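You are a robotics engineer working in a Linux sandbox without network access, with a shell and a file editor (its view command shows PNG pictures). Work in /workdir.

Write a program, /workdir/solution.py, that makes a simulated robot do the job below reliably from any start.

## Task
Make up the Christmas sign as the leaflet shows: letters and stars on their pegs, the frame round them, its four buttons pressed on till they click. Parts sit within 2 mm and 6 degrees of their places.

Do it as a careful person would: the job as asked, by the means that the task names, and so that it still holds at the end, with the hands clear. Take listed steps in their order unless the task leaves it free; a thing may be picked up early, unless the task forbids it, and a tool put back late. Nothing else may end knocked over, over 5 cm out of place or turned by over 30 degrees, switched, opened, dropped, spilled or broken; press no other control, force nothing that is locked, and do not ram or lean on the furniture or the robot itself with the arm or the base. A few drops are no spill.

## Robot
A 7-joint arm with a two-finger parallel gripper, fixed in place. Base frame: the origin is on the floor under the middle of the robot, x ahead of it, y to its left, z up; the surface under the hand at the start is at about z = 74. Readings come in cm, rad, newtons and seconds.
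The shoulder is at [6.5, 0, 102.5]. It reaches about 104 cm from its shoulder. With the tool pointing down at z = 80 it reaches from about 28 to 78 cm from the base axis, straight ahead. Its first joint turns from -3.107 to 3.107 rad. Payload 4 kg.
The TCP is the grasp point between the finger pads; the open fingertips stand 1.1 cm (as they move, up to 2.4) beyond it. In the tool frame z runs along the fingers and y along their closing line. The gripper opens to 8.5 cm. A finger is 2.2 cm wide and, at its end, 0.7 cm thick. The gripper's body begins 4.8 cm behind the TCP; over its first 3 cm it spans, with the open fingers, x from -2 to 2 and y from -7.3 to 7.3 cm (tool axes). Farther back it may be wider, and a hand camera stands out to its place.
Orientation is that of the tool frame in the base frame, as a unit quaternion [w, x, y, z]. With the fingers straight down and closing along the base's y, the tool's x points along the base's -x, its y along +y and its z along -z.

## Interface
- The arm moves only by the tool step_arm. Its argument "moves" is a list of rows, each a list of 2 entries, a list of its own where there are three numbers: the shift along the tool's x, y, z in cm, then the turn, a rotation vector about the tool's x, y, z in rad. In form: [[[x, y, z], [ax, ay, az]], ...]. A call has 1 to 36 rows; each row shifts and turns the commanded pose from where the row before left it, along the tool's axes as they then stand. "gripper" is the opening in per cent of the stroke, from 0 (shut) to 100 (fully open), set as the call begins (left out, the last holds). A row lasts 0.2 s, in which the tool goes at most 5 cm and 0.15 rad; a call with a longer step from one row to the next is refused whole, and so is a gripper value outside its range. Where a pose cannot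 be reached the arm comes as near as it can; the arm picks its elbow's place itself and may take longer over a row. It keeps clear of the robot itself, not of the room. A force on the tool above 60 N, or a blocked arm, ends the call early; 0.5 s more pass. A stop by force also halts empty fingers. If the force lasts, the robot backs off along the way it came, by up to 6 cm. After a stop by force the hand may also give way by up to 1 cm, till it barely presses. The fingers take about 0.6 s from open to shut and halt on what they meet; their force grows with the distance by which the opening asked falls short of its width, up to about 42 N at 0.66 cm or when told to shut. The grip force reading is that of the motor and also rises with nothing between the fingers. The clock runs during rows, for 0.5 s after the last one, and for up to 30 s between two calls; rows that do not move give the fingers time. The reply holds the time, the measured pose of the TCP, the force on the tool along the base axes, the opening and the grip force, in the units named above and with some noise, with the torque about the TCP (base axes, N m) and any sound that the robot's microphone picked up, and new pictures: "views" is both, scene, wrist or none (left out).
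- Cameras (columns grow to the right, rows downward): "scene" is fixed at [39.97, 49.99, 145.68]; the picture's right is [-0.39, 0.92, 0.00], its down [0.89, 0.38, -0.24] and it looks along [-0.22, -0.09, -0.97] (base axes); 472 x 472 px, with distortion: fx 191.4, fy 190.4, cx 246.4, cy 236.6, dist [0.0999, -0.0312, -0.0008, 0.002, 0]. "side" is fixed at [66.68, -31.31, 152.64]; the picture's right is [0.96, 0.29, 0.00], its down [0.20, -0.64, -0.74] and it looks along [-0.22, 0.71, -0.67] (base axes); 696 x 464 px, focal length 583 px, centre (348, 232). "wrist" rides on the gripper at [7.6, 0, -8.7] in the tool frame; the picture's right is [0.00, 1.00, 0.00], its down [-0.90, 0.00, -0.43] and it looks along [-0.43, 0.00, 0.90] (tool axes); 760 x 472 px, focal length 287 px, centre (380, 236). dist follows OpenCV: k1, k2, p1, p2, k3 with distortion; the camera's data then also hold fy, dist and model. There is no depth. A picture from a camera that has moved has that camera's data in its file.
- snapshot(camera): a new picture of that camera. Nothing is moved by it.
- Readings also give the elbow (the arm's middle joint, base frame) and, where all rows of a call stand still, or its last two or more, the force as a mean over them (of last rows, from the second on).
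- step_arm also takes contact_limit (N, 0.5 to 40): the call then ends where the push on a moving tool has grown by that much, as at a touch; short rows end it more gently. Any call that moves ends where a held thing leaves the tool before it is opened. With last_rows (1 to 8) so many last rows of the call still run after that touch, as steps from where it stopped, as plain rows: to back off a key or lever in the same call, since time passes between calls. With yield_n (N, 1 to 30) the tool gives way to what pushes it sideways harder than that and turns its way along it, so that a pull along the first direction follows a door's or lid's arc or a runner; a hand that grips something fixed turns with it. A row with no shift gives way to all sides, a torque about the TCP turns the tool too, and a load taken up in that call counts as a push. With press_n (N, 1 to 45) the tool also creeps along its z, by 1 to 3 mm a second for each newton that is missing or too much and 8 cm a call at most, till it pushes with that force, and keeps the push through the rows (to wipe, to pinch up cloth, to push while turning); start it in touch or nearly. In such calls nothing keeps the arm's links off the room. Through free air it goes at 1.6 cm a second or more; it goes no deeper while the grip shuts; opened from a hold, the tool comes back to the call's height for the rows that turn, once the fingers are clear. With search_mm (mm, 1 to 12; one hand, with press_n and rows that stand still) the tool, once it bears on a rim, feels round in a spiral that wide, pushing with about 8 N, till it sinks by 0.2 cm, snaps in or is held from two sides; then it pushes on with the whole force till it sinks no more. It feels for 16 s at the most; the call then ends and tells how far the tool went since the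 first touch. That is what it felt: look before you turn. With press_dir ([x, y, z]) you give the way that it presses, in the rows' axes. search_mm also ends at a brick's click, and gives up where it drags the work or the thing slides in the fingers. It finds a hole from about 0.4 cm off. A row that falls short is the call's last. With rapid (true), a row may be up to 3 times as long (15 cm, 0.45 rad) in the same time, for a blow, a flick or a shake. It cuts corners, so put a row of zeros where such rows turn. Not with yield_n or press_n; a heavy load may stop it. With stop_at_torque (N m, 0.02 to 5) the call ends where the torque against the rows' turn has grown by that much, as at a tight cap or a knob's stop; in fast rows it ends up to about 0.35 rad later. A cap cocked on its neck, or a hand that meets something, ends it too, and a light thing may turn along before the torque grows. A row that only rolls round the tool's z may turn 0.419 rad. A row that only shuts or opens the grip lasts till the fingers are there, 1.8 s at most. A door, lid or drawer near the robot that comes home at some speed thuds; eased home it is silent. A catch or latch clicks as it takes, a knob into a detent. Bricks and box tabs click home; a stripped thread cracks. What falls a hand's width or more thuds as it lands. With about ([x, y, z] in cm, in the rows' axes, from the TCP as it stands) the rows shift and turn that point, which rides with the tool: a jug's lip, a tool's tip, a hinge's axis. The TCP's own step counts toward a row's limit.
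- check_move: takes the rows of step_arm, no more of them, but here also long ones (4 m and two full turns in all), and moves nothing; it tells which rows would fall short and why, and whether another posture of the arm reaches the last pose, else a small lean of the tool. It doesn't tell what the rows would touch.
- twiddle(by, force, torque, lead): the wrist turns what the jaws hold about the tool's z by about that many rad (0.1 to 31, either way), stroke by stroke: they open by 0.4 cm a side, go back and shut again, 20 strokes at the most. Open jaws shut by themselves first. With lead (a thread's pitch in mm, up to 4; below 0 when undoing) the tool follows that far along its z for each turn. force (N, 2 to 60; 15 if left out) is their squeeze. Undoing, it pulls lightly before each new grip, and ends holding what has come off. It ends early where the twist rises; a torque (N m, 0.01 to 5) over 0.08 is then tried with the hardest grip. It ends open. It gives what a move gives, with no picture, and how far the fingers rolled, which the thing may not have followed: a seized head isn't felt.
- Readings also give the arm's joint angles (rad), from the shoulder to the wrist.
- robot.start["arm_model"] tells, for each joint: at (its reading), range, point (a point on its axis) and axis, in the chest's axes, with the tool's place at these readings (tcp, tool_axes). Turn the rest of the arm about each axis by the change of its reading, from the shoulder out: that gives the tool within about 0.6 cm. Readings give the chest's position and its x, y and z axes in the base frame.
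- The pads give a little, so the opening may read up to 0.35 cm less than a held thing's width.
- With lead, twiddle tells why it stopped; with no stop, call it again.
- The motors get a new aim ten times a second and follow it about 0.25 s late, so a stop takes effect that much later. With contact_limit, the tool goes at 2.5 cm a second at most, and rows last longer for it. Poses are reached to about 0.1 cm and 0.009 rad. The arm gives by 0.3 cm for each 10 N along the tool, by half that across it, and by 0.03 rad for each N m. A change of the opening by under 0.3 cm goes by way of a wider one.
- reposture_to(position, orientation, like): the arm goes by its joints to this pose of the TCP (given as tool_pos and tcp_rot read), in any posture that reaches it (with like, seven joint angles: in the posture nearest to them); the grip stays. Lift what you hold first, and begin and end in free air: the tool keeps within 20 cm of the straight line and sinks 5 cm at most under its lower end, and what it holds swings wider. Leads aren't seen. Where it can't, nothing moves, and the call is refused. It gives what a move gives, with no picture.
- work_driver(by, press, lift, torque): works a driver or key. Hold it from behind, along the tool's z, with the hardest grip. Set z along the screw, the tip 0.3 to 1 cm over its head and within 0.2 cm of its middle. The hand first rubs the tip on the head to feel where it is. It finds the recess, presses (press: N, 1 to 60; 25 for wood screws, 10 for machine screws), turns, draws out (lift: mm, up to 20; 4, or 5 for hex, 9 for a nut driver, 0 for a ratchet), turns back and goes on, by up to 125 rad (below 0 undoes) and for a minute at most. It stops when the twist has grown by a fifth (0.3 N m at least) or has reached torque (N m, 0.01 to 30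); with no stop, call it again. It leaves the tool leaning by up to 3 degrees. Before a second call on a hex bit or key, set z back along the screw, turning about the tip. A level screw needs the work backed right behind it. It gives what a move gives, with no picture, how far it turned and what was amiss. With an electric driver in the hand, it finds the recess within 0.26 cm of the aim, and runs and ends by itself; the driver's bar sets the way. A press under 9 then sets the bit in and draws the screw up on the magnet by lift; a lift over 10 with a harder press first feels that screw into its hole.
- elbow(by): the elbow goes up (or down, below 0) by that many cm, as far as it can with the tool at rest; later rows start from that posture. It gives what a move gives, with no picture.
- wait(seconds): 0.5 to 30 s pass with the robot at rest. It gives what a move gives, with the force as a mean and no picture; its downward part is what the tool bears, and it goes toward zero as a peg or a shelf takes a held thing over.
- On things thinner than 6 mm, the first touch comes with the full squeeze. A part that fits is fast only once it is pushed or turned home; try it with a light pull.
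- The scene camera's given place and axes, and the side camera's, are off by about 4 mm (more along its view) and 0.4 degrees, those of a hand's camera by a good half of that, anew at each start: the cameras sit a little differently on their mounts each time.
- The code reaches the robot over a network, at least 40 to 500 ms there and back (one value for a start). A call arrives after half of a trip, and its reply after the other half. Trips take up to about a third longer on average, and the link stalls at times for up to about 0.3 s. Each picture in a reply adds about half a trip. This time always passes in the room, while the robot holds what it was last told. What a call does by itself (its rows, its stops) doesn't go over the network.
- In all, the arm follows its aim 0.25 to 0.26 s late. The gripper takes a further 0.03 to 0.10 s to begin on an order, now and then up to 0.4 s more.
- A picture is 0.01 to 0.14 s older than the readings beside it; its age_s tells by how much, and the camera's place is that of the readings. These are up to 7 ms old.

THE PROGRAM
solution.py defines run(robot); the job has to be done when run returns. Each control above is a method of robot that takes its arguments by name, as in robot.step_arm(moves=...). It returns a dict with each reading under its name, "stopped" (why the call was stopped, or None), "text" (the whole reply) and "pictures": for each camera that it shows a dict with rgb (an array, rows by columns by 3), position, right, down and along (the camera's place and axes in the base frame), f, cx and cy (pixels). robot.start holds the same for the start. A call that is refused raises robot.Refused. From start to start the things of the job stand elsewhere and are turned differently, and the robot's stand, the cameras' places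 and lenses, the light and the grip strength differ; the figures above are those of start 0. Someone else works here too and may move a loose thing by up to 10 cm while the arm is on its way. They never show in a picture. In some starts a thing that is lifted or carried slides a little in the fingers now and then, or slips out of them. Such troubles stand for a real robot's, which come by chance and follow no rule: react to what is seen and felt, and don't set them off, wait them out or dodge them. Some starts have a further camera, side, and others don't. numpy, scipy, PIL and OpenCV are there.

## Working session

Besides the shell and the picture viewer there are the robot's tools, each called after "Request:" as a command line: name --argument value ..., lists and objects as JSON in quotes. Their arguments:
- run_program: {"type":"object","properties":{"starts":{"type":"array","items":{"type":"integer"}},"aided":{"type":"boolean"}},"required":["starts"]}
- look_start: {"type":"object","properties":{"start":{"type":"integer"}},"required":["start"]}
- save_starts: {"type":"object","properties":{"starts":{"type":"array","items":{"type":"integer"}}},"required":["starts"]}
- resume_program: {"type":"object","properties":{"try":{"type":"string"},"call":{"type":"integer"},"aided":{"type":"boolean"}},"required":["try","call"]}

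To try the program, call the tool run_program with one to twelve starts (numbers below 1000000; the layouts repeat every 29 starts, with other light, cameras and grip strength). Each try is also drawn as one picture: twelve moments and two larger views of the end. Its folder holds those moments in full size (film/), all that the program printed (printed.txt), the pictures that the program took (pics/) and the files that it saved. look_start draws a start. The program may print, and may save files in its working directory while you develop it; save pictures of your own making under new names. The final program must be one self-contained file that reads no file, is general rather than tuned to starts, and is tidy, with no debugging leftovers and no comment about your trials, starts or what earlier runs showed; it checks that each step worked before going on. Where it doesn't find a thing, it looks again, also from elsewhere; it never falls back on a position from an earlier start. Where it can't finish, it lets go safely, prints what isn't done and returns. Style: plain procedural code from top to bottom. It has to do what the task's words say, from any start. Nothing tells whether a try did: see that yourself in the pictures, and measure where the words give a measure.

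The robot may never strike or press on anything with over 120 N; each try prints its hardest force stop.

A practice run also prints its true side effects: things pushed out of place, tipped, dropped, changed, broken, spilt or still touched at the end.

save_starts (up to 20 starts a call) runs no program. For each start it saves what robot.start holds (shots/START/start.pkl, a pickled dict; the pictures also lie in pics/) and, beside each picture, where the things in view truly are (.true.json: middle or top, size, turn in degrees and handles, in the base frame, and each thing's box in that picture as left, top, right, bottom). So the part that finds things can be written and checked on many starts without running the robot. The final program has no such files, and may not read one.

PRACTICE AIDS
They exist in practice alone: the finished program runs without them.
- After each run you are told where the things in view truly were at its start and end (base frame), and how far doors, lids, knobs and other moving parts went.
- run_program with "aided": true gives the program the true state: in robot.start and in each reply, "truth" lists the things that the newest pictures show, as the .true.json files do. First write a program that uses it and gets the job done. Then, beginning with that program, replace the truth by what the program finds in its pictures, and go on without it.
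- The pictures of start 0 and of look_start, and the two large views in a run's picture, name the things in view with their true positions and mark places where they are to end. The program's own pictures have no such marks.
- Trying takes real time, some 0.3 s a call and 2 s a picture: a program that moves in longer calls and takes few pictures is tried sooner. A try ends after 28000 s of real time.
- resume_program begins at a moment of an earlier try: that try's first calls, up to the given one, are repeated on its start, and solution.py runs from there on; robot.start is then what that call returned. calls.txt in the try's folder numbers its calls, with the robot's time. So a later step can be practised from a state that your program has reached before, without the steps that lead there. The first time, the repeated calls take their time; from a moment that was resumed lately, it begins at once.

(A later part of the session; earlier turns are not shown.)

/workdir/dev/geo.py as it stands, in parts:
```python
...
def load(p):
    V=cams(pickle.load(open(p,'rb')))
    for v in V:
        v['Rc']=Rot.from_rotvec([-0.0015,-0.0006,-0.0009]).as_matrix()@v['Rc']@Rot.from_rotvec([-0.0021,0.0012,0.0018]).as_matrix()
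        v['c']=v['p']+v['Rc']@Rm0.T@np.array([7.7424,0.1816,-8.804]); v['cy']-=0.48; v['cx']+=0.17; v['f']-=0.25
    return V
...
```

View /tmp/a.png

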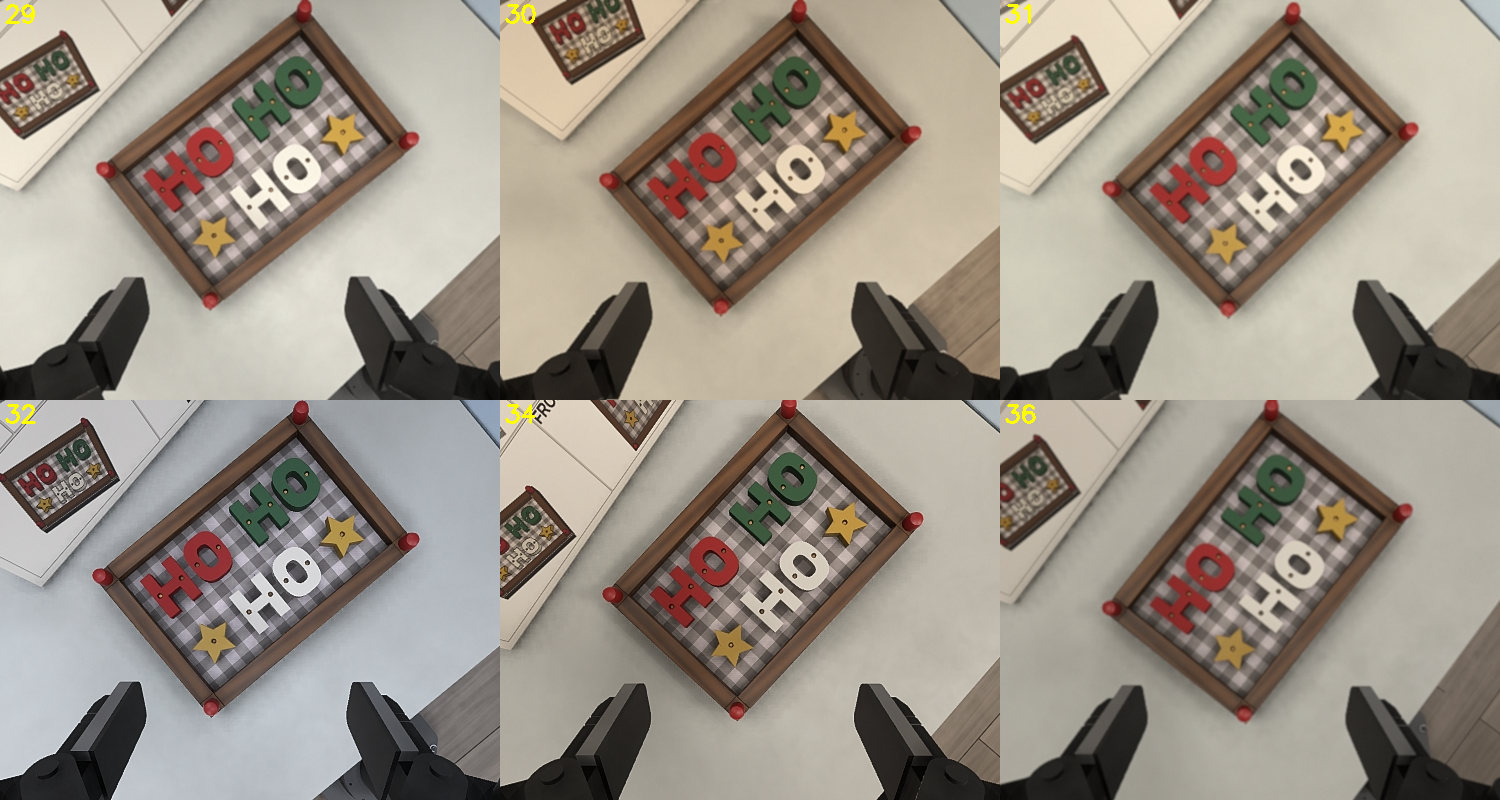

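Request:
run_program --starts '[39,41,42,43,44,49]'

```text
start 39: the program ran to its end; ended at 561 s after 245 calls; force stops 0; side effects: none; picture: runs/018_start39/film.png
truly, at the start (base frame, cm): gingham peg board middle [46.4, 40.5, 75.9], turned -38.0 degrees; thick red h middle [75.5, 36.7, 74.6], turned 152.0 degrees; thick red o middle [22.8, 62.6, 74.6], turned 13.0 degrees; thick green h middle [35.4, 64.6, 74.6], turned 167.0 degrees; thick green o middle [56.8, 11.6, 74.6], turned -124.0 degrees; thick white h middle [27.1, 55.5, 74.6], turned 30.0 degrees; thick white o middle [64.1, 24.7, 74.6], turned -51.0 degrees; thick star middle [25.8, 72.8, 74.6], turned -113.0 degrees; thick star middle [70.0, 30.0, 74.6], turned -7.0 degrees; long frame strip middle [29.8, 27.8, 74.6], turned -43.0 degrees; short frame strip middle [32.7, 53.5, 74.6], turned 45.0 degrees; long frame strip middle [33.2, 31.1, 74.6], turned -47.0 degrees; short frame strip middle [55.9, 24.1, 74.6], turned 45.0 degrees; corner button middle [20.6, 44.6, 74.7], turned -7.0 degrees; corner button middle [55.7, 18.8, 74.7], turned 110.0 degrees; corner button middle [12.0, 52.6, 74.7], turned -15.0 degrees
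truly, at the end (base frame, cm): gingham peg board middle [46.3, 40.5, 75.9], turned -37.0 degrees; thick red h middle [41.8, 48.5, 76.4], turned 143.0 degrees; thick red o middle [45.7, 45.5, 76.4], turned -37.0 degrees; thick green h middle [51.3, 41.3, 76.4], turned 143.0 degrees; thick green o middle [55.2, 38.3, 76.4], turned -38.0 degrees; thick white h middle [42.1, 39.2, 76.4], turned -37.0 degrees; thick white o middle [46.2, 36.2, 76.4], turned -37.0 degrees; thick star middle [51.3, 32.3, 76.4], turned -109.0 degrees; thick star middle [37.1, 43.1, 76.4], turned 35.0 degrees; long frame strip middle [41.1, 33.7, 76.4], turned -37.0 degrees; short frame strip middle [56.7, 32.6, 76.4], turned 53.0 degrees; long frame strip middle [51.6, 47.4, 76.4], turned -37.0 degrees; short frame strip middle [35.9, 48.5, 76.4], turned 53.0 degrees; corner button middle [41.1, 55.3, 77.8], turned -149.0 degrees; corner button middle [61.9, 39.4, 77.8], turned -95.0 degrees; corner button middle [30.7, 41.6, 77.8], turned -69.0 degrees
brown short strip: the part isn't where it was
The sign is made up.

start 41: the program ran to its end; ended at 618 s after 249 calls; force stops 0; side effects: none; picture: runs/018_start41/film.png
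truly, at the start (base frame, cm): gingham peg board middle [39.0, 40.8, 75.9], turned -45.0 degrees; thick red h middle [43.8, 10.2, 74.6], turned 121.0 degrees; thick red o middle [7.2, 53.0, 74.6], turned -87.0 degrees; thick green h middle [24.6, 78.2, 74.6], turned -40.0 degrees; thick green o middle [60.5, 20.4, 74.6], turned 37.0 degrees; thick white h middle [30.1, 61.7, 74.6], turned 119.0 degrees; thick white o middle [73.3, 45.6, 74.6], turned 142.0 degrees; thick star middle [18.6, 70.4, 74.6], turned 123.0 degrees; thick star middle [55.3, 15.3, 74.6], turned -58.0 degrees; long frame strip middle [18.9, 33.4, 74.6], turned -46.0 degrees; short frame strip middle [20.1, 51.8, 74.6], turned 32.0 degrees; long frame strip middle [30.2, 29.2, 74.6], turned -45.0 degrees; short frame strip middle [54.7, 27.6, 74.6], turned 58.0 degrees; corner button middle [32.3, 19.9, 74.7], turned -13.0 degrees; corner button middle [36.1, 16.0, 74.7], turned -144.0 degrees; corner button middle [13.8, 63.6, 74.7], turned -17.0 degrees
truly, at the end (base frame, cm): gingham peg board middle [39.1, 40.9, 75.9], turned -44.0 degrees; thick red h middle [35.5, 49.4, 76.4], turned -44.0 degrees; thick red o middle [39.1, 45.9, 76.4], turned -45.0 degrees; thick green h middle [44.1, 41.0, 76.4], turned -44.0 degrees; thick green o middle [47.7, 37.5, 76.4], turned 136.0 degrees; thick white h middle [34.8, 40.1, 76.4], turned 136.0 degrees; thick white o middle [38.4, 36.5, 76.4], turned 136.0 degrees; thick star middle [30.2, 44.4, 76.4], turned 100.0 degrees; thick star middle [42.9, 32.4, 76.4], turned -45.0 degrees; long frame strip middle [33.0, 34.7, 76.4], turned -44.0 degrees; short frame strip middle [29.7, 50.1, 76.4], turned 46.0 degrees; long frame strip middle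 [45.1, 47.0, 76.4], turned 136.0 degrees; short frame strip middle [48.4, 31.7, 76.4], turned 46.0 degrees; corner button middle [23.7, 43.9, 77.8], turned -22.0 degrees; corner button middle [42.4, 25.6, 77.8], turned -110.0 degrees; corner button middle [35.8, 56.2, 77.8], turned -166.0 degrees
white O: it lay too near other things for a grip
The sign is made up.

start 42: the program ran to its end; ended at 1747 s after 552 calls; force stops 0; side effects: none; picture: runs/018_start42/film.png
truly, at the start (base frame, cm): gingham peg board middle [56.2, 44.6, 75.9], turned -43.0 degrees; thick red h middle [66.8, 21.0, 74.6], turned -40.0 degrees; thick red o middle [36.4, 65.3, 74.6], turned -84.0 degrees; thick green h middle [30.2, 59.7, 74.6], turned -64.0 degrees; thick green o middle [60.5, 15.4, 74.6], turned -44.0 degrees; thick white h middle [39.0, 74.2, 74.6], turned -37.0 degrees; thick white o middle [74.6, 26.9, 74.6], turned 28.0 degrees; thick star middle [32.5, 76.9, 74.6], turned -50.0 degrees; thick star middle [83.3, 38.9, 74.6], turned -14.0 degrees; long frame strip middle [42.4, 30.4, 74.6], turned -45.0 degrees; short frame strip middle [37.1, 52.6, 74.6], turned 58.0 degrees; long frame strip middle [47.5, 34.0, 74.6], turned -46.0 degrees; short frame strip middle [68.5, 31.4, 74.6], turned 40.0 degrees; corner button middle [20.0, 53.1, 74.7], turned -156.0 degrees; corner button middle [41.4, 26.3, 74.7], turned 52.0 degrees; corner button middle [27.6, 40.0, 74.7], turned 31.0 degrees
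truly, at the end (base frame, cm): gingham peg board middle [56.4, 44.7, 75.9], turned -43.0 degrees; thick red h middle [52.6, 53.1, 76.4], turned 137.0 degrees; thick red o middle [56.3, 49.7, 76.4], turned 137.0 degrees; thick green h middle [61.4, 44.9, 76.4], turned 137.0 degrees; thick green o middle [65.0, 41.6, 76.4], turned 137.0 degrees; thick white h middle [52.1, 43.8, 76.4], turned -43.0 degrees; thick white o middle [55.8, 40.4, 76.4], turned -43.0 degrees; thick star middle [47.8, 47.9, 76.4], turned -115.0 degrees; thick star middle [60.5, 36.0, 76.4], turned -116.0 degrees; long frame strip middle [50.5, 38.4, 76.4], turned -43.0 degrees; short frame strip middle [46.8, 53.6, 76.4], turned 47.0 degrees; long frame strip middle [62.2, 51.0, 76.4], turned -43.0 degrees; short frame strip middle [65.9, 35.8, 76.4], turned 47.0 degrees; corner button middle [76.2, 46.8, 74.8], turned -155.0 degrees; corner button middle [73.4, 47.6, 74.8], turned 8.0 degrees; corner button middle [52.6, 59.9, 77.8], turned 148.0 degrees
yellow star: the part missed its pegs
red button: the part doesn't sit in its place
red button: the part doesn't sit in its place
red button: the part slipped out of the fingers
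red button: the part doesn't sit in its place
red button: it lay too near other things for a grip
red button: it lay too near other things for a grip
red button: it lay too near other things for a grip
red button: it lay too near other things for a grip
red button: it lay too near other things for a grip
red button: it lay too near other things for a grip
red button: it lay too near other things for a grip
red button: it lay too near other things for a grip
red button: it lay too near other things for a grip
red button: no such part is in sight and within reach
red button: no such part is in sight and within reach
The red button could not be mounted.
Not done: red button, red button, red button

start 43: the program ran to its end; ended at 887 s after 350 calls; force stops 0; side effects: none; picture: runs/018_start43/film.png
truly, at the start (base frame, cm): gingham peg board middle [56.5, 35.9, 75.9], turned -43.0 degrees; thick red h middle [67.4, 14.0, 74.6], turned -146.0 degrees; thick red o middle [22.3, 41.3, 74.6], turned -64.0 degrees; thick green h middle [29.1, 50.9, 74.6], turned -170.0 degrees; thick green o middle [62.6, 8.8, 74.6], turned -35.0 degrees; thick white h middle [47.8, 56.0, 74.6], turned -144.0 degrees; thick white o middle [75.7, 22.9, 74.6], turned -55.0 degrees; thick star middle [39.3, 60.4, 74.6], turned 73.0 degrees; thick star middle [83.6, 25.9, 74.6], turned 170.0 degrees; long frame strip middle [43.8, 22.7, 74.6], turned -42.0 degrees; short frame strip middle [36.3, 47.9, 74.6], turned 46.0 degrees; long frame strip middle [45.8, 26.7, 74.6], turned -45.0 degrees; short frame strip middle [69.1, 24.3, 74.6], turned 45.0 degrees; corner button middle [51.7, 69.8, 74.7], turned 177.0 degrees; corner button middle [45.3, 14.7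, 74.7], turned -30.0 degrees; corner button middle [44.2, 50.7, 74.7], turned 96.0 degrees
truly, at the end (base frame, cm): gingham peg board middle [56.7, 35.4, 75.9], turned -44.0 degrees; thick red h middle [53.1, 43.9, 76.4], turned 136.0 degrees; thick red o middle [56.7, 40.4, 76.4], turned 136.0 degrees; thick green h middle [61.7, 35.5, 76.4], turned 136.0 degrees; thick green o middle [65.3, 32.1, 76.4], turned 136.0 degrees; thick white h middle [52.4, 34.6, 76.4], turned 135.0 degrees; thick white o middle [56.0, 31.1, 76.4], turned -44.0 degrees; thick star middle [47.8, 39.1, 76.4], turned 28.0 degrees; thick star middle [60.4, 26.5, 76.4], turned 172.0 degrees; long frame strip middle [50.7, 29.2, 76.4], turned -44.0 degrees; short frame strip middle [47.3, 44.5, 76.4], turned 46.0 degrees; long frame strip middle [62.7, 41.6, 76.4], turned 136.0 degrees; short frame strip middle [66.0, 26.3, 76.4], turned 46.0 degrees; corner button middle [41.3, 38.4, 77.8], turned 127.0 degrees; corner button middle [72.1, 32.4, 77.8], turned 119.0 degrees; corner button middle [53.3, 50.7, 77.8], turned -23.0 degrees
red button: the part doesn't sit in its place
red button: the part doesn't sit in its place
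red button: the part lies otherwise than it seemed
red button: a finger met something beside the part
red button: the part isn't where it was
red button: the part lies otherwise than it seemed
red button: the part lies otherwise than it seemed
The sign is made up.

start 44: the program ran to its end; ended at 633 s after 258 calls; force stops 0; side effects: none; picture: runs/018_start44/film.png
truly, at the start (base frame, cm): gingham peg board middle [31.5, -50.0, 75.9], turned -180.0 degrees; thick red h middle [3.9, -48.6, 74.6], turned 176.0 degrees; thick red o middle [55.5, -59.6, 74.6], turned 36.0 degrees; thick green h middle [65.8, -51.9, 74.6], turned 64.0 degrees; thick green o middle [3.4, -39.7, 74.6], turned -72.0 degrees; thick white h middle [54.5, -42.8, 74.6], turned 157.0 degrees; thick white o middle [9.1, -72.9, 74.6], turned 35.0 degrees; thick star middle [66.3, -65.8, 74.6], turned 35.0 degrees; thick star middle [9.6, -64.3, 74.6], turned 7.0 degrees; long frame strip middle [30.0, -30.7, 74.6], turned 174.0 degrees; short frame strip middle [48.5, -52.9, 74.6], turned -87.0 degrees; long frame strip middle [31.5, -36.4, 74.6], turned -177.0 degrees; short frame strip middle [10.4, -49.2, 74.6], turned 100.0 degrees; corner button middle [48.6, -32.9, 74.7], turned -88.0 degrees; corner button middle [12.3, -32.9, 74.7], turned -18.0 degrees; corner button middle [53.7, -50.6, 74.7], turned -56.0 degrees
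truly, at the end (base frame, cm): gingham peg board middle [31.2, -49.9, 75.9], turned -179.0 degrees; thick red h middle [39.8, -53.3, 76.4], turned 1.0 degrees; thick red o middle [34.8, -53.4, 76.4], turned 1.0 degrees; thick green h middle [27.8, -53.5, 76.4], turned 1.0 degrees; thick green o middle [22.8, -53.6, 76.4], turned 1.0 degrees; thick white h middle [33.7, -46.2, 76.4], turned -179.0 degrees; thick white o middle [28.6, -46.3, 76.4], turned -179.0 degrees; thick star middle [22.2, -46.5, 76.4], turned 109.0 degrees; thick star middle [40.0, -46.0, 76.4], turned -35.0 degrees; long frame strip middle [31.1, -41.2, 76.4], turned -179.0 degrees; short frame strip middle [44.3, -49.7, 76.4], turned -89.0 degrees; long frame strip middle [31.4, -58.5, 76.4], turned -179.0 degrees; short frame strip middle [18.1, -50.1, 76.4], turned 91.0 degrees; corner button middle [44.2, -41.1, 77.8], turned -165.0 degrees; corner button middle [18.2, -58.7, 77.8], turned 82.0 degrees; corner button middle [44.4, -58.3, 77.8], turned -180.0 degrees
red button: the part slipped out of the fingers
The sign is made up.

start 49: the program ran to its end; ended at 747 s after 310 calls; force stops 0; side effects: none; picture: runs/018_start49/film.png
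truly, at the start (base frame, cm): gingham peg board middle [53.6, 31.8, 75.9], turned 134.0 degrees; thick red h middle [61.5, 7.8, 74.6], turned -38.0 degrees; thick red o middle [25.5, 45.7, 74.6], turned 120.0 degrees; thick green h middle [35.8, 46.2, 74.6], turned -55.0 degrees; thick green o middle [53.8, 3.9, 74.6], turned 102.0 degrees; thick white h middle [46.4, 19.4, 74.6], turned 121.0 degrees; thick white o middle [67.3, 14.8, 74.6], turned -130.0 degrees; thick star middle [42.1, 53.4, 74.6], turned 45.0 degrees; thick star middle [74.4, 19.4, 74.6], turned -76.0 degrees; long frame strip middle [34.5, 16.0, 74.6], turned -40.0 degrees; short frame strip middle [36.7, 39.4, 74.6], turned 47.0 degrees; long frame strip middle [38.7, 19.7, 74.6], turned -45.0 degrees; short frame strip middle [62.0, 17.2, 74.6], turned 45.0 degrees; corner button middle [26.3, 38.6, 74.7], turned -31.0 degrees; corner button middle [37.6, 25.9, 74.7], turned -93.0 degrees; corner button middle [23.6, 29.7, 74.7], turned 74.0 degrees
truly, at the end (base frame, cm): gingham peg board middle [54.0, 31.8, 75.9], turned 136.0 degrees; thick red h middle [57.6, 23.3, 76.4], turned -44.0 degrees; thick red o middle [54.0, 26.8, 76.4], turned -45.0 degrees; thick green h middle [49.0, 31.7, 76.4], turned 136.0 degrees; thick green o middle [45.5, 35.1, 76.4], turned 136.0 degrees; thick white h middle [58.3, 32.6, 76.4], turned 136.0 degrees; thick white o middle [54.8, 36.1, 76.4], turned 136.0 degrees; thick star middle [50.3, 40.6, 76.4], turned -8.0 degrees; thick star middle [63.0, 28.3, 76.4], turned -80.0 degrees; long frame strip middle [60.1, 38.0, 76.4], turned -44.0 degrees; short frame strip middle [63.5, 22.6, 76.4], turned 46.0 degrees; long frame strip middle [48.0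, 25.6, 76.4], turned -44.0 degrees; short frame strip middle [44.7, 40.9, 76.4], turned 46.0 degrees; corner button middle [69.4, 28.8, 77.8], turned 67.0 degrees; corner button middle [38.7, 34.8, 77.8], turned -121.0 degrees; corner button middle [50.7, 47.1, 77.8], turned -42.0 degrees
brown short strip: the part isn't where it was
brown short strip: the part didn't go down on its pegs
brown short strip: the strip's far end missed its post
brown short strip: the strip's far end missed its post
brown short strip: the strip's far end missed its post
brown short strip: the strip's far end missed its post
brown short strip: it lay too near other things for a grip
brown short strip: the strip's far end missed its post
The sign is made up.
```

```bash
cd /workdir; cp solution.py dev/solution_018.py; ls runs/018_start42/pics | grep png | tr '\n' ' ' | sed 's/_wrist.png//g' | cut -c1-900; echo; cat runs/018_start42/pics/$(ls runs/018_start42/pics | grep json | sed -n 100p); echo; python3 - <<'E'
import json,glob,numpy as np
for f in sorted(glob.glob('/workdir/runs/018_start42/pics/*wrist.json'))[68:110]:
    d=json.load(open(f)); p=np.array(d['position']); a=np.array(d['along']); dn=np.array(d['down'])
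    z=0.903*a-0.43*dn; x=-0.43*a-0.903*dn; t=p-7.6*x+8.7*z
    print(f[-14:-11],t.round(1),'lean',round(float(np.arccos(-z[2])),2),end=' | ')
E
```

```text
000_scene.png 000_side.png 000 002 004 005 008 009 011 013 016 017 019 021 023 025 027 036 042 044 052 058 059 068 074 075 083 091 092 098 107 108 114 120 121 127 133 134 142 145 150 159 160 168 169 178 179 185 186 194 195 201 202 214 215 220 221 233 234 241 243 255 256 261 266 268 269 284 285 286 287 289 290 291 292 294 295 297 299 300 301 302 303 304 306 308 309 310 311 312 313 315 317 318 319 321 322 329 331 332 347 348 349 350 351 353 354 356 359 360 361 363 368 371 373 375 380 382 383 386 398 399 400 402 403 405 407 408 410 411 412 414 415 416 417 419 420 421 422 423 424 426 427 428 429 431 432 433 434 435 436 438 439 440 442 443 450 451 452 458 459 460 467 468 469 475 476 477 483 484 485 492 493 494 500 502 503 504 505 507 508 510 511 512 513 514 515 516 517 523 525 526 527 528 530 532 533 535 537 538 539 540 541 542 544 545 546 547 555 556 557 558 559 560 562 563 565 567 568 569 5

{"position": [74.67, 42.48, 93.29], "right": [0.0585, -0.9983, 0.0076], "down": [-0.9973, -0.0582, 0.0438], "along": [-0.0433, -0.0101, -0.999], "f": 286.9, "cx": 380.0, "cy": 236.0, "age_s": 0.025}
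287 [70.7 33.7 84.6] lean 0.45 | 289 [63.7 44.9 84.5] lean 0.45 | 290 [ 61.7  33.6 103.3] lean 0.3 | 291 [43.5 60.8 84.6] lean 0.45 | 292 [54.2 52.6 84.4] lean 0.45 | 294 [ 75.4  30.5 103.2] lean 0.3 | 295 [72.4 34.5 84.8] lean 0.45 | 297 [65.2 45.4 84.8] lean 0.45 | 299 [ 58.   47.5 103.5] lean 0.3 | 300 [ 61.8  16.4 103.7] lean 0.3 | 301 [ 42.4  30.7 103.4] lean 0.3 | 302 [ 43.9  50.  103.5] lean 0.31 | 303 [ 77.7  23.9 103.6] lean 0.3 | 304 [65.2 45.7 84.9] lean 0.45 | 306 [72.4 34.6 84.9] lean 0.45 | 308 [ 43.   15.8 103.6] lean 0.3 | 309 [ 81.3   6.  103.5] lean 0.3 | 310 [ 40.3  64.3 103.6] lean 0.3 | 311 [ 27.   30.  103.8] lean 0.3 | 312 [ 26.5  48.8 103.7] lean 0.3 | 313 [55.2 52.1 84.8] lean 0.45 | 315 [44.9 60.3 84.7] lean 0.45 | 317 [ 33.4  70.4 103.5] lean 0.3 | 318 [44.6 59.3 84.6] lean 0.45 | 319 [54.9 51.1 84.7] lean 0.45 | 321 [ 14.8  67.  103.5] lean 0.3 | 322 [40.8 26.7 80.6] lean 0.24 | 329 [71.2 42.2 81.9] lean 0.24 | 331 [49.1 38.2 94.6] lean 0.3 | 332 [71.1 42.2 82.3] lean 0.4 | 347 [70.8 42.2 82.9] lean 0.4 | 348 [63.7 44.8 84.6] lean 0.45 | 349 [70.8 33.7 84.5] lean 0.45 | 350 [70.9 33.7 84.6] lean 0.45 | 351 [63.7 44.8 84.5] lean 0.45 | 353 [ 61.7  33.4 103.3] lean 0.31 | 354 [54.2 52.5 84.7] lean 0.45 | 356 [43.5 60.6 84.6] lean 0.46 | 359 [ 75.3  30.4 103.5] lean 0.3 | 360 [65.2 45.5 84.7] lean 0.45 | 361 [72.5 34.6 84.7] lean 0.45 | 363 [19.9 52.8 80.5] lean 0.24 | 
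```

```bash
cd /workdir && cat > dev/pics.py <<'E'
import sys,cv2,numpy as np,json
d=sys.argv[1]; ids=sys.argv[2].split(','); x0,x1,y0,y1=map(int,sys.argv[3].split(',')); sc=float(sys.argv[4]); ims=[]
for i in ids:
    im=cv2.resize(cv2.imread(f'/workdir/runs/{d}/pics/{int(i):03d}_wrist.png')[y0:y1,x0:x1],None,fx=sc,fy=sc,interpolation=cv2.INTER_CUBIC if sc>1 else cv2.INTER_AREA)
    cv2.putText(im,i,(4,22),0,0.8,(0,255,255),2); ims.append(im)
c=max(1,min(len(ims),1540//ims[0].shape[1]))
while len(ims)%c: ims.append(ims[0]*0)
cv2.imwrite('/tmp/a.png',np.vstack([np.hstack(ims[i:i+c]) for i in range(0,len(ims),c)]))
E
python3 dev/pics.py 018_start42 261,266,268,269,284,285,286,329,331,332,347,348 220,540,130,400 1.2; grep -n "" runs/018_start42/calls.txt | sed -n '215,250p' | cut -d: -f2 | tr '\n' ';'
```

```text
215 530.6 s step_arm;216 532.1 s step_arm;217 534.8 s step_arm;218 536.2 s step_arm;219 543.6 s step_arm;220 545.3 s step_arm;221 547.2 s step_arm;222 548.8 s step_arm;223 550.1 s step_arm;224 554.5 s step_arm;225 556.2 s step_arm;226 560.2 s step_arm;227 565.0 s step_arm;228 566.5 s step_arm;229 567.7 s step_arm;230 568.9 s step_arm;231 570.2 s step_arm;232 571.5 s step_arm;233 572.9 s step_arm;234 574.3 s step_arm;235 575.8 s step_arm;236 577.2 s step_arm;237 578.7 s step_arm;238 580.1 s step_arm;239 581.0 s step_arm;240 583.3 s step_arm;241 584.9 s step_arm;242 588.3 s step_arm;243 593.2 s step_arm;244 594.8 s step_arm;245 599.8 s step_arm;246 605.9 s step_arm;247 611.5 s step_arm;248 616.5 s step_arm;249 619.0 s elbow;250 623.1 s step_arm;
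```

View /tmp/a.png

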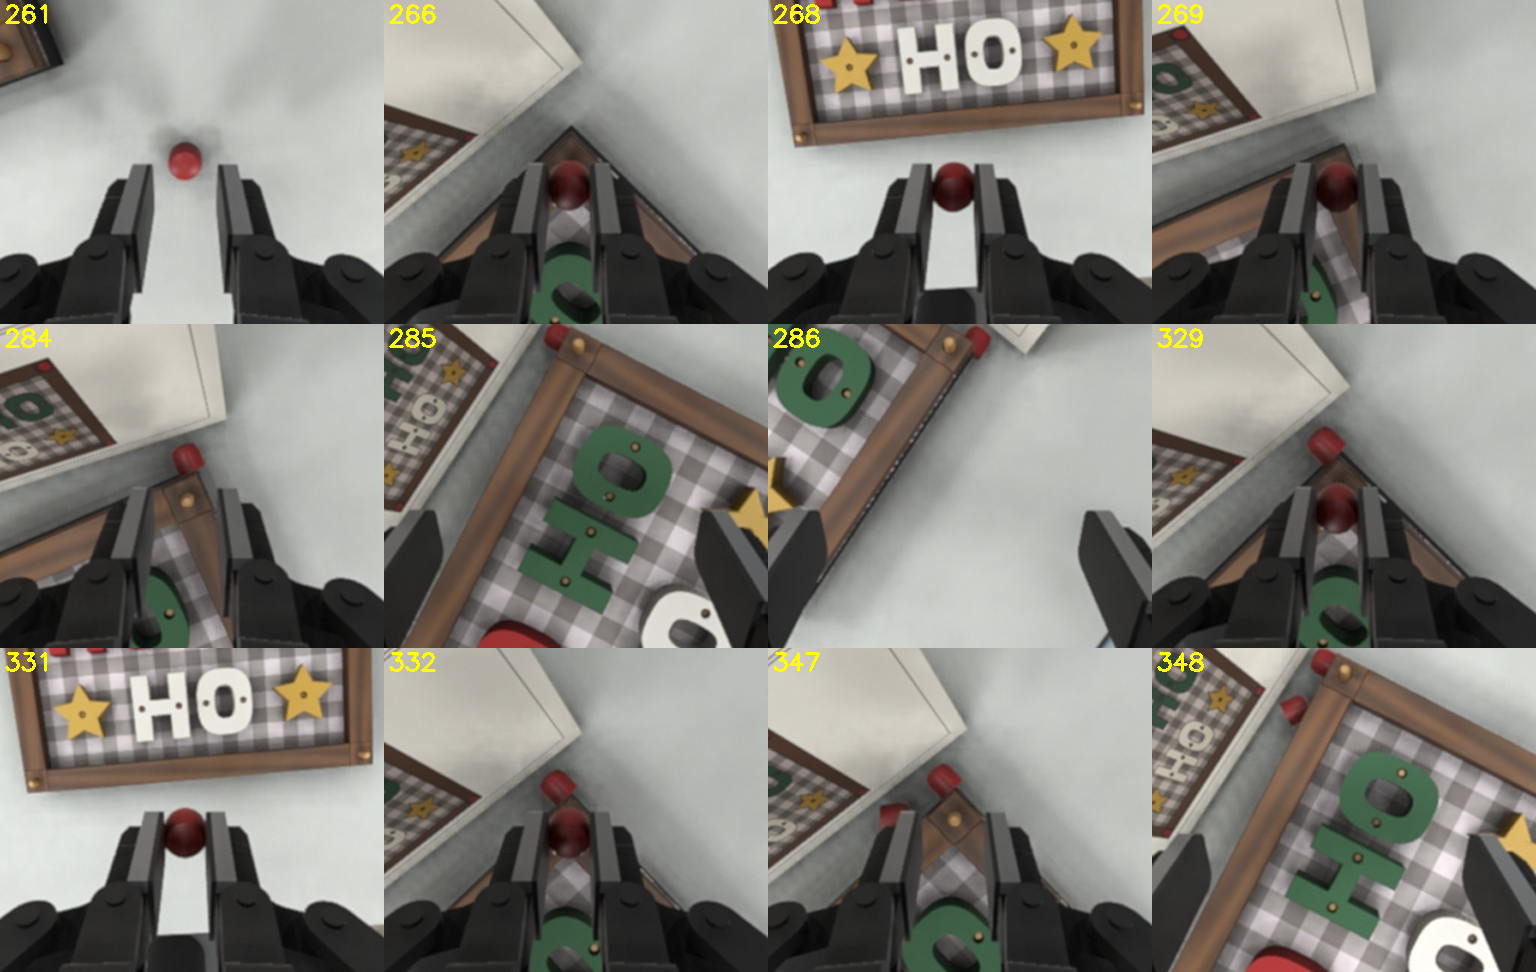

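```bash
cd /workdir && cat > dev/btn.py <<'E'
import re,glob,numpy as np,sys
rows=[]
for f in sorted(glob.glob('/workdir/runs/'+(sys.argv[1] if len(sys.argv)>1 else '01[345]')+'_*/dbg.txt')):
    kind=None; lines=open(f).read().split('\n')
    for k,l in enumerate(lines):
        w=l.split(); num=lambda s:[float(x) for x in re.findall(r'-?\d+\.\d*(?:e-?\d+)?',s)]
        if ' cost ' in l: kind=w[1]; tilt=num(l.split('grip')[1])[4]; first=True
        if w[:2]==['in','hand'] and kind=='button':
            n=num(l); nxt=[x for x in lines[k+1:k+9] if x.split()[:1] in (['poke'],['insert'],['in'],['put'])][:2]
            rows.append((tilt,f[14:17]+f[23:25],w[2],first,n,' '.join(re.sub(r'\s+',' ',x)[:44] for x in nxt))); first=False
print(len(rows))
A=np.array([r[4] for r in rows if r[3]]); T=np.array([r[0] for r in rows if r[3]])
for t in sorted(set(T)): print(t,(T==t).sum(),'match',np.percentile(A[T==t,0],[0,50]).round(2),'d',np.median(A[T==t,1:4],0).round(2),'free',np.median(A[T==t,7]),np.median(A[T==t,8:14],0).round(2),'swing max',np.hypot(A[T==t,11],A[T==t,12]).max().round(2))
for r in rows:
    n=r[4]
    if n[7]>n[0]+0.1: print(r[0],r[1],r[2],n[0],n[1:4],n[7],n[8:11],np.round(n[11:13],2),r[5])
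E
python3 dev/btn.py | cut -c1-200
```

```text
138
-0.3 3 match [0.57 0.7 ] d [-0.01 -0.01  0.01] free 0.7 [ 0.07  0.08  0.14 -0.02  0.05 -0.05] swing max 0.06
-0.15 4 match [0.64 0.76] d [-0.03 -0.02  0.01] free 0.81 [ 0.1   0.13  0.25 -0.    0.01  0.09] swing max 0.04
-0.0 64 match [0.35 0.8 ] d [ 0. -0.  0.] free 0.8 [ 0.    0.   -0.06  0.05 -0.04  0.  ] swing max 0.94
0.12 5 match [0.52 0.72] d [-0.02 -0.01  0.  ] free 0.8 [-0.04 -0.02 -0.26  0.07 -0.1  -0.01] swing max 0.2
0.6 1 match [0.79 0.79] d [ 0.06 -0.16  0.01] free 0.92 [ 0.05 -0.06  0.37  0.09  0.01 -0.04] swing max 0.09
0.8 2 match [0.35 0.44] d [ 0.01 -0.02 -0.01] free 0.61 [ 0.1   0.08 -0.74  0.03 -0.06 -0.02] swing max 0.16
-0.0 01311 197 0.68 [0.01, -0.01, -0.0] 0.8 [-0.02, -0.09, -0.25] [ 0.12 -0.05]  in hand 198 0.8 [-0. -0. 0.] [-0. 0. -0.007
-0.0 01319 246 0.35 [-0.01, -0.03, -0.01] 0.57 [-0.17, -0.45, -0.35] [-0.19  0.08]  in hand 247 0.57 [-0.01 0. 0. ] [ 0. 0. -0.
-0.0 01319 261 0.57 [-0.0, -0.0, -0.01] 0.75 [-0.06, -0.13, 0.38] [-0.38  0.16]  in hand 263 0.55 [0.02 0.01 0. ] [0. 0. 0.0
-0.0 01319 263 0.55 [0.02, 0.01, 0.0] 0.88 [0.14, 0.26, -0.06] [ 0.33 -0.14]  in hand 267 0.35 [-0.02 -0.02 -0. ] [-0. 0.
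-0.0 01319 267 0.35 [-0.02, -0.02, -0.0] 0.65 [-0.07, -0.16, 0.36] [-0.34  0.13]  in hand 270 0.48 [0.02 0.05 0. ] [ 0. -0. 0
-0.0 01319 270 0.48 [0.02, 0.05, 0.0] 0.75 [-0.05, -0.09, -0.22] [-0.28  0.11]  in hand 274 0.78 [ 0.01 0.01 -0. ] [-0. -0.
-0.0 01319 283 0.57 [0.05, 0.11, -0.0] 0.95 [0.1, 0.27, 0.43] [ 0.34 -0.12]  in hand 288 0.75 [ 0.01 0.02 -0. ] [-0. -0.
-0.0 01319 339 0.48 [-0.03, -0.05, -0.0] 0.68 [-0.06, -0.03, -0.88] [-0.87  0.36]  in hand 340 0.18 [-0. -0.06 -0. ] [-0. 0. -  in hand 342 0.35 [-0.07 -0.22 -0. ] [-0.001
-0.0 01319 340 0.18 [-0.0, -0.06, -0.0] 0.68 [-0.26, -0.56, -0.87] [-0.26  0.11]  in hand 342 0.35 [-0.07 -0.22 -0. ] [-0.001  put down 342 21.6 [52.9 24.7 75.3] [0.79 1.
-0.0 01319 342 0.35 [-0.07, -0.22, -0.0] 0.82 [-0.29, -0.79, 0.49] [-0.3   0.13]  put down 342 21.6 [52.9 24.7 75.3] [0.79 1.
-0.0 01319 399 0.62 [0.01, -0.0, -0.0] 0.82 [-0.12, -0.07, -0.3] [ 0.03 -0.1 ]  in hand 400 0.8 [-0.01 0. 0. ] [ 0. -0. -0.  poke 402 [-0.03 -0.04 0.04] [ 0.3 -0. -0.1]
-0.0 0134/ 202 0.62 [0.02, 0.02, -0.0] 0.79 [-0.12, 0.0, -0.24] [ 0.   -0.08]  in hand 203 0.9 [ 0.01 0.01 -0. ] [ 0. -0.   poke 205 [0.04 0.03 0. ] [-0.2 -0. 0.1] [-0
-0.0 01422 255 0.53 [0.01, 0.03, -0.0] 0.82 [-0.08, -0.04, -0.2] [-0.   -0.03]  in hand 256 0.85 [-0. 0.01 -0. ] [ 0. 0. -0  poke 259 [ 0.02 -0.07 0.03] [-0. 0.3 -0.3] 
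0.8 01422 287 0.35 [0.04, -0.04, -0.01] 0.57 [-0.05, 0.22, -0.55] [0.13 0.04]  in hand 288 0.85 [ 0.01 -0.03 -0.01] [0. 0.  poke 290 [ 0.04 -0.08 -0.01] [-0. -0.2 -0. 
0.8 01424 473 0.52 [-0.03, 0.01, -0.01] 0.65 [0.24, -0.07, -0.92] [-0.06 -0.15]  in hand 475 0.75 [-0.02 -0.03 0. ] [-0. 0. 
0.6 01424 630 0.79 [0.06, -0.16, 0.01] 0.92 [0.05, -0.06, 0.37] [0.09 0.01]  in hand 632 0.7 [-0.01 -0.01 -0. ] [-0. 0.   poke 634 [0.1 0.03 0.42] [-0.2 -0.1 8. ] [0
0.6 01424 636 0.7 [0.0, -0.0, -0.0] 0.85 [0.08, -0.16, 0.08] [-0.19 -0.09]  in hand 637 0.95 [ 0. -0.01 0. ] [0. 0. 0.0
-0.15 01425 356 0.7 [-0.02, -0.02, 0.02] 1.0 [0.21, 0.2, 0.44] [-0.04  0.02]  in hand 357 0.95 [0.01 0.01 0. ] [-0. -0. 0  poke 360 [-0.02 0.03 -0.04] [-0.3 0.1 0.1] 
-0.0 01428 253 0.75 [-0.01, -0.0, -0.0] 0.9 [-0.06, -0.12, -0.27] [ 0.09 -0.04]  in hand 255 0.92 [ 0. 0. -0.] [ 0. -0. -0.0  poke 257 [-0.05 -0.11 -0.05] [0.9 0.2 0.1] 
-0.15 01521 327 0.64 [-0.12, -0.05, 0.01] 0.8 [0.11, 0.06, 0.26] [0.01 0.02]  in hand 331 0.8 [ 0.02 0.02 -0.01] [-0. 0. 
-0.0 01523 287 0.48 [-0.07, -0.14, 0.01] 0.82 [0.04, 0.1, 0.37] [ 0.05 -0.04]  in hand 288 0.78 [ 0. -0. -0.] [ 0. -0. 0.0  poke 291 [-0.02 0.13 -0. ] [-1.2 -0.1 -0. ]
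-0.0 01523 314 0.6 [-0.16, -0.06, 0.01] 0.95 [0.01, 0.0, 0.22] [ 0.02 -0.08]  in hand 315 0.92 [0. 0. 0.] [ 0. 0. -0.013]
-0.0 01527 276 0.6 [-0.06, -0.14, 0.01] 0.85 [0.03, 0.06, 0.22] [ 0.07 -0.04]  in hand 277 0.82 [ 0.01 0. -0. ] [-0. -0. 0  poke 280 [ 0.04 -0.03 -0.04] [-0.3 0.2 -0.1
0.12 01527 289 0.7 [-0.02, -0.04, -0.0] 0.82 [-0.04, -0.09, -0.32] [ 0.18 -0.07]  in hand 290 0.57 [ 0. 0. -0.] [ 0. 0. -0.01  in hand 291 0.72 [-0.01 -0. 0. ] [ 0. -0. 0
0.12 01527 290 0.57 [0.0, 0.0, -0.0] 0.72 [-0.02, -0.05, 0.02] [-0.12  0.05]  in hand 291 0.72 [-0.01 -0. 0. ] [ 0. -0. 0  poke 293 [ 0.03 -0.03 -0.05] [-0.4 -0.1 -0.
```

```bash
cd /workdir; ls; wc -l src/*.py; cmp solution.py dev/solution_018.py && echo same; ls runs | tail -30
```

```text
build.sh
dev
pics
runs
shots
solution.py
src
start0
  169 src/10_base.py
  184 src/20_shapes.py
  233 src/30_see.py
  271 src/40_find.py
  182 src/45_plan.py
  256 src/50_move.py
  171 src/60_survey.py
  422 src/70_work.py
 1888 total
same
013_start19
013_start4
013_start6
013_start8
013_start9
014_start21
014_start22
014_start23
014_start24
014_start25
014_start26
014_start27
014_start28
015_start21
015_start23
015_start26
015_start27
016_start26
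017_start29
017_start30
017_start31
017_start32
017_start34
017_start36
018_start39
018_start41
018_start42
018_start43
018_start44
018_start49
```

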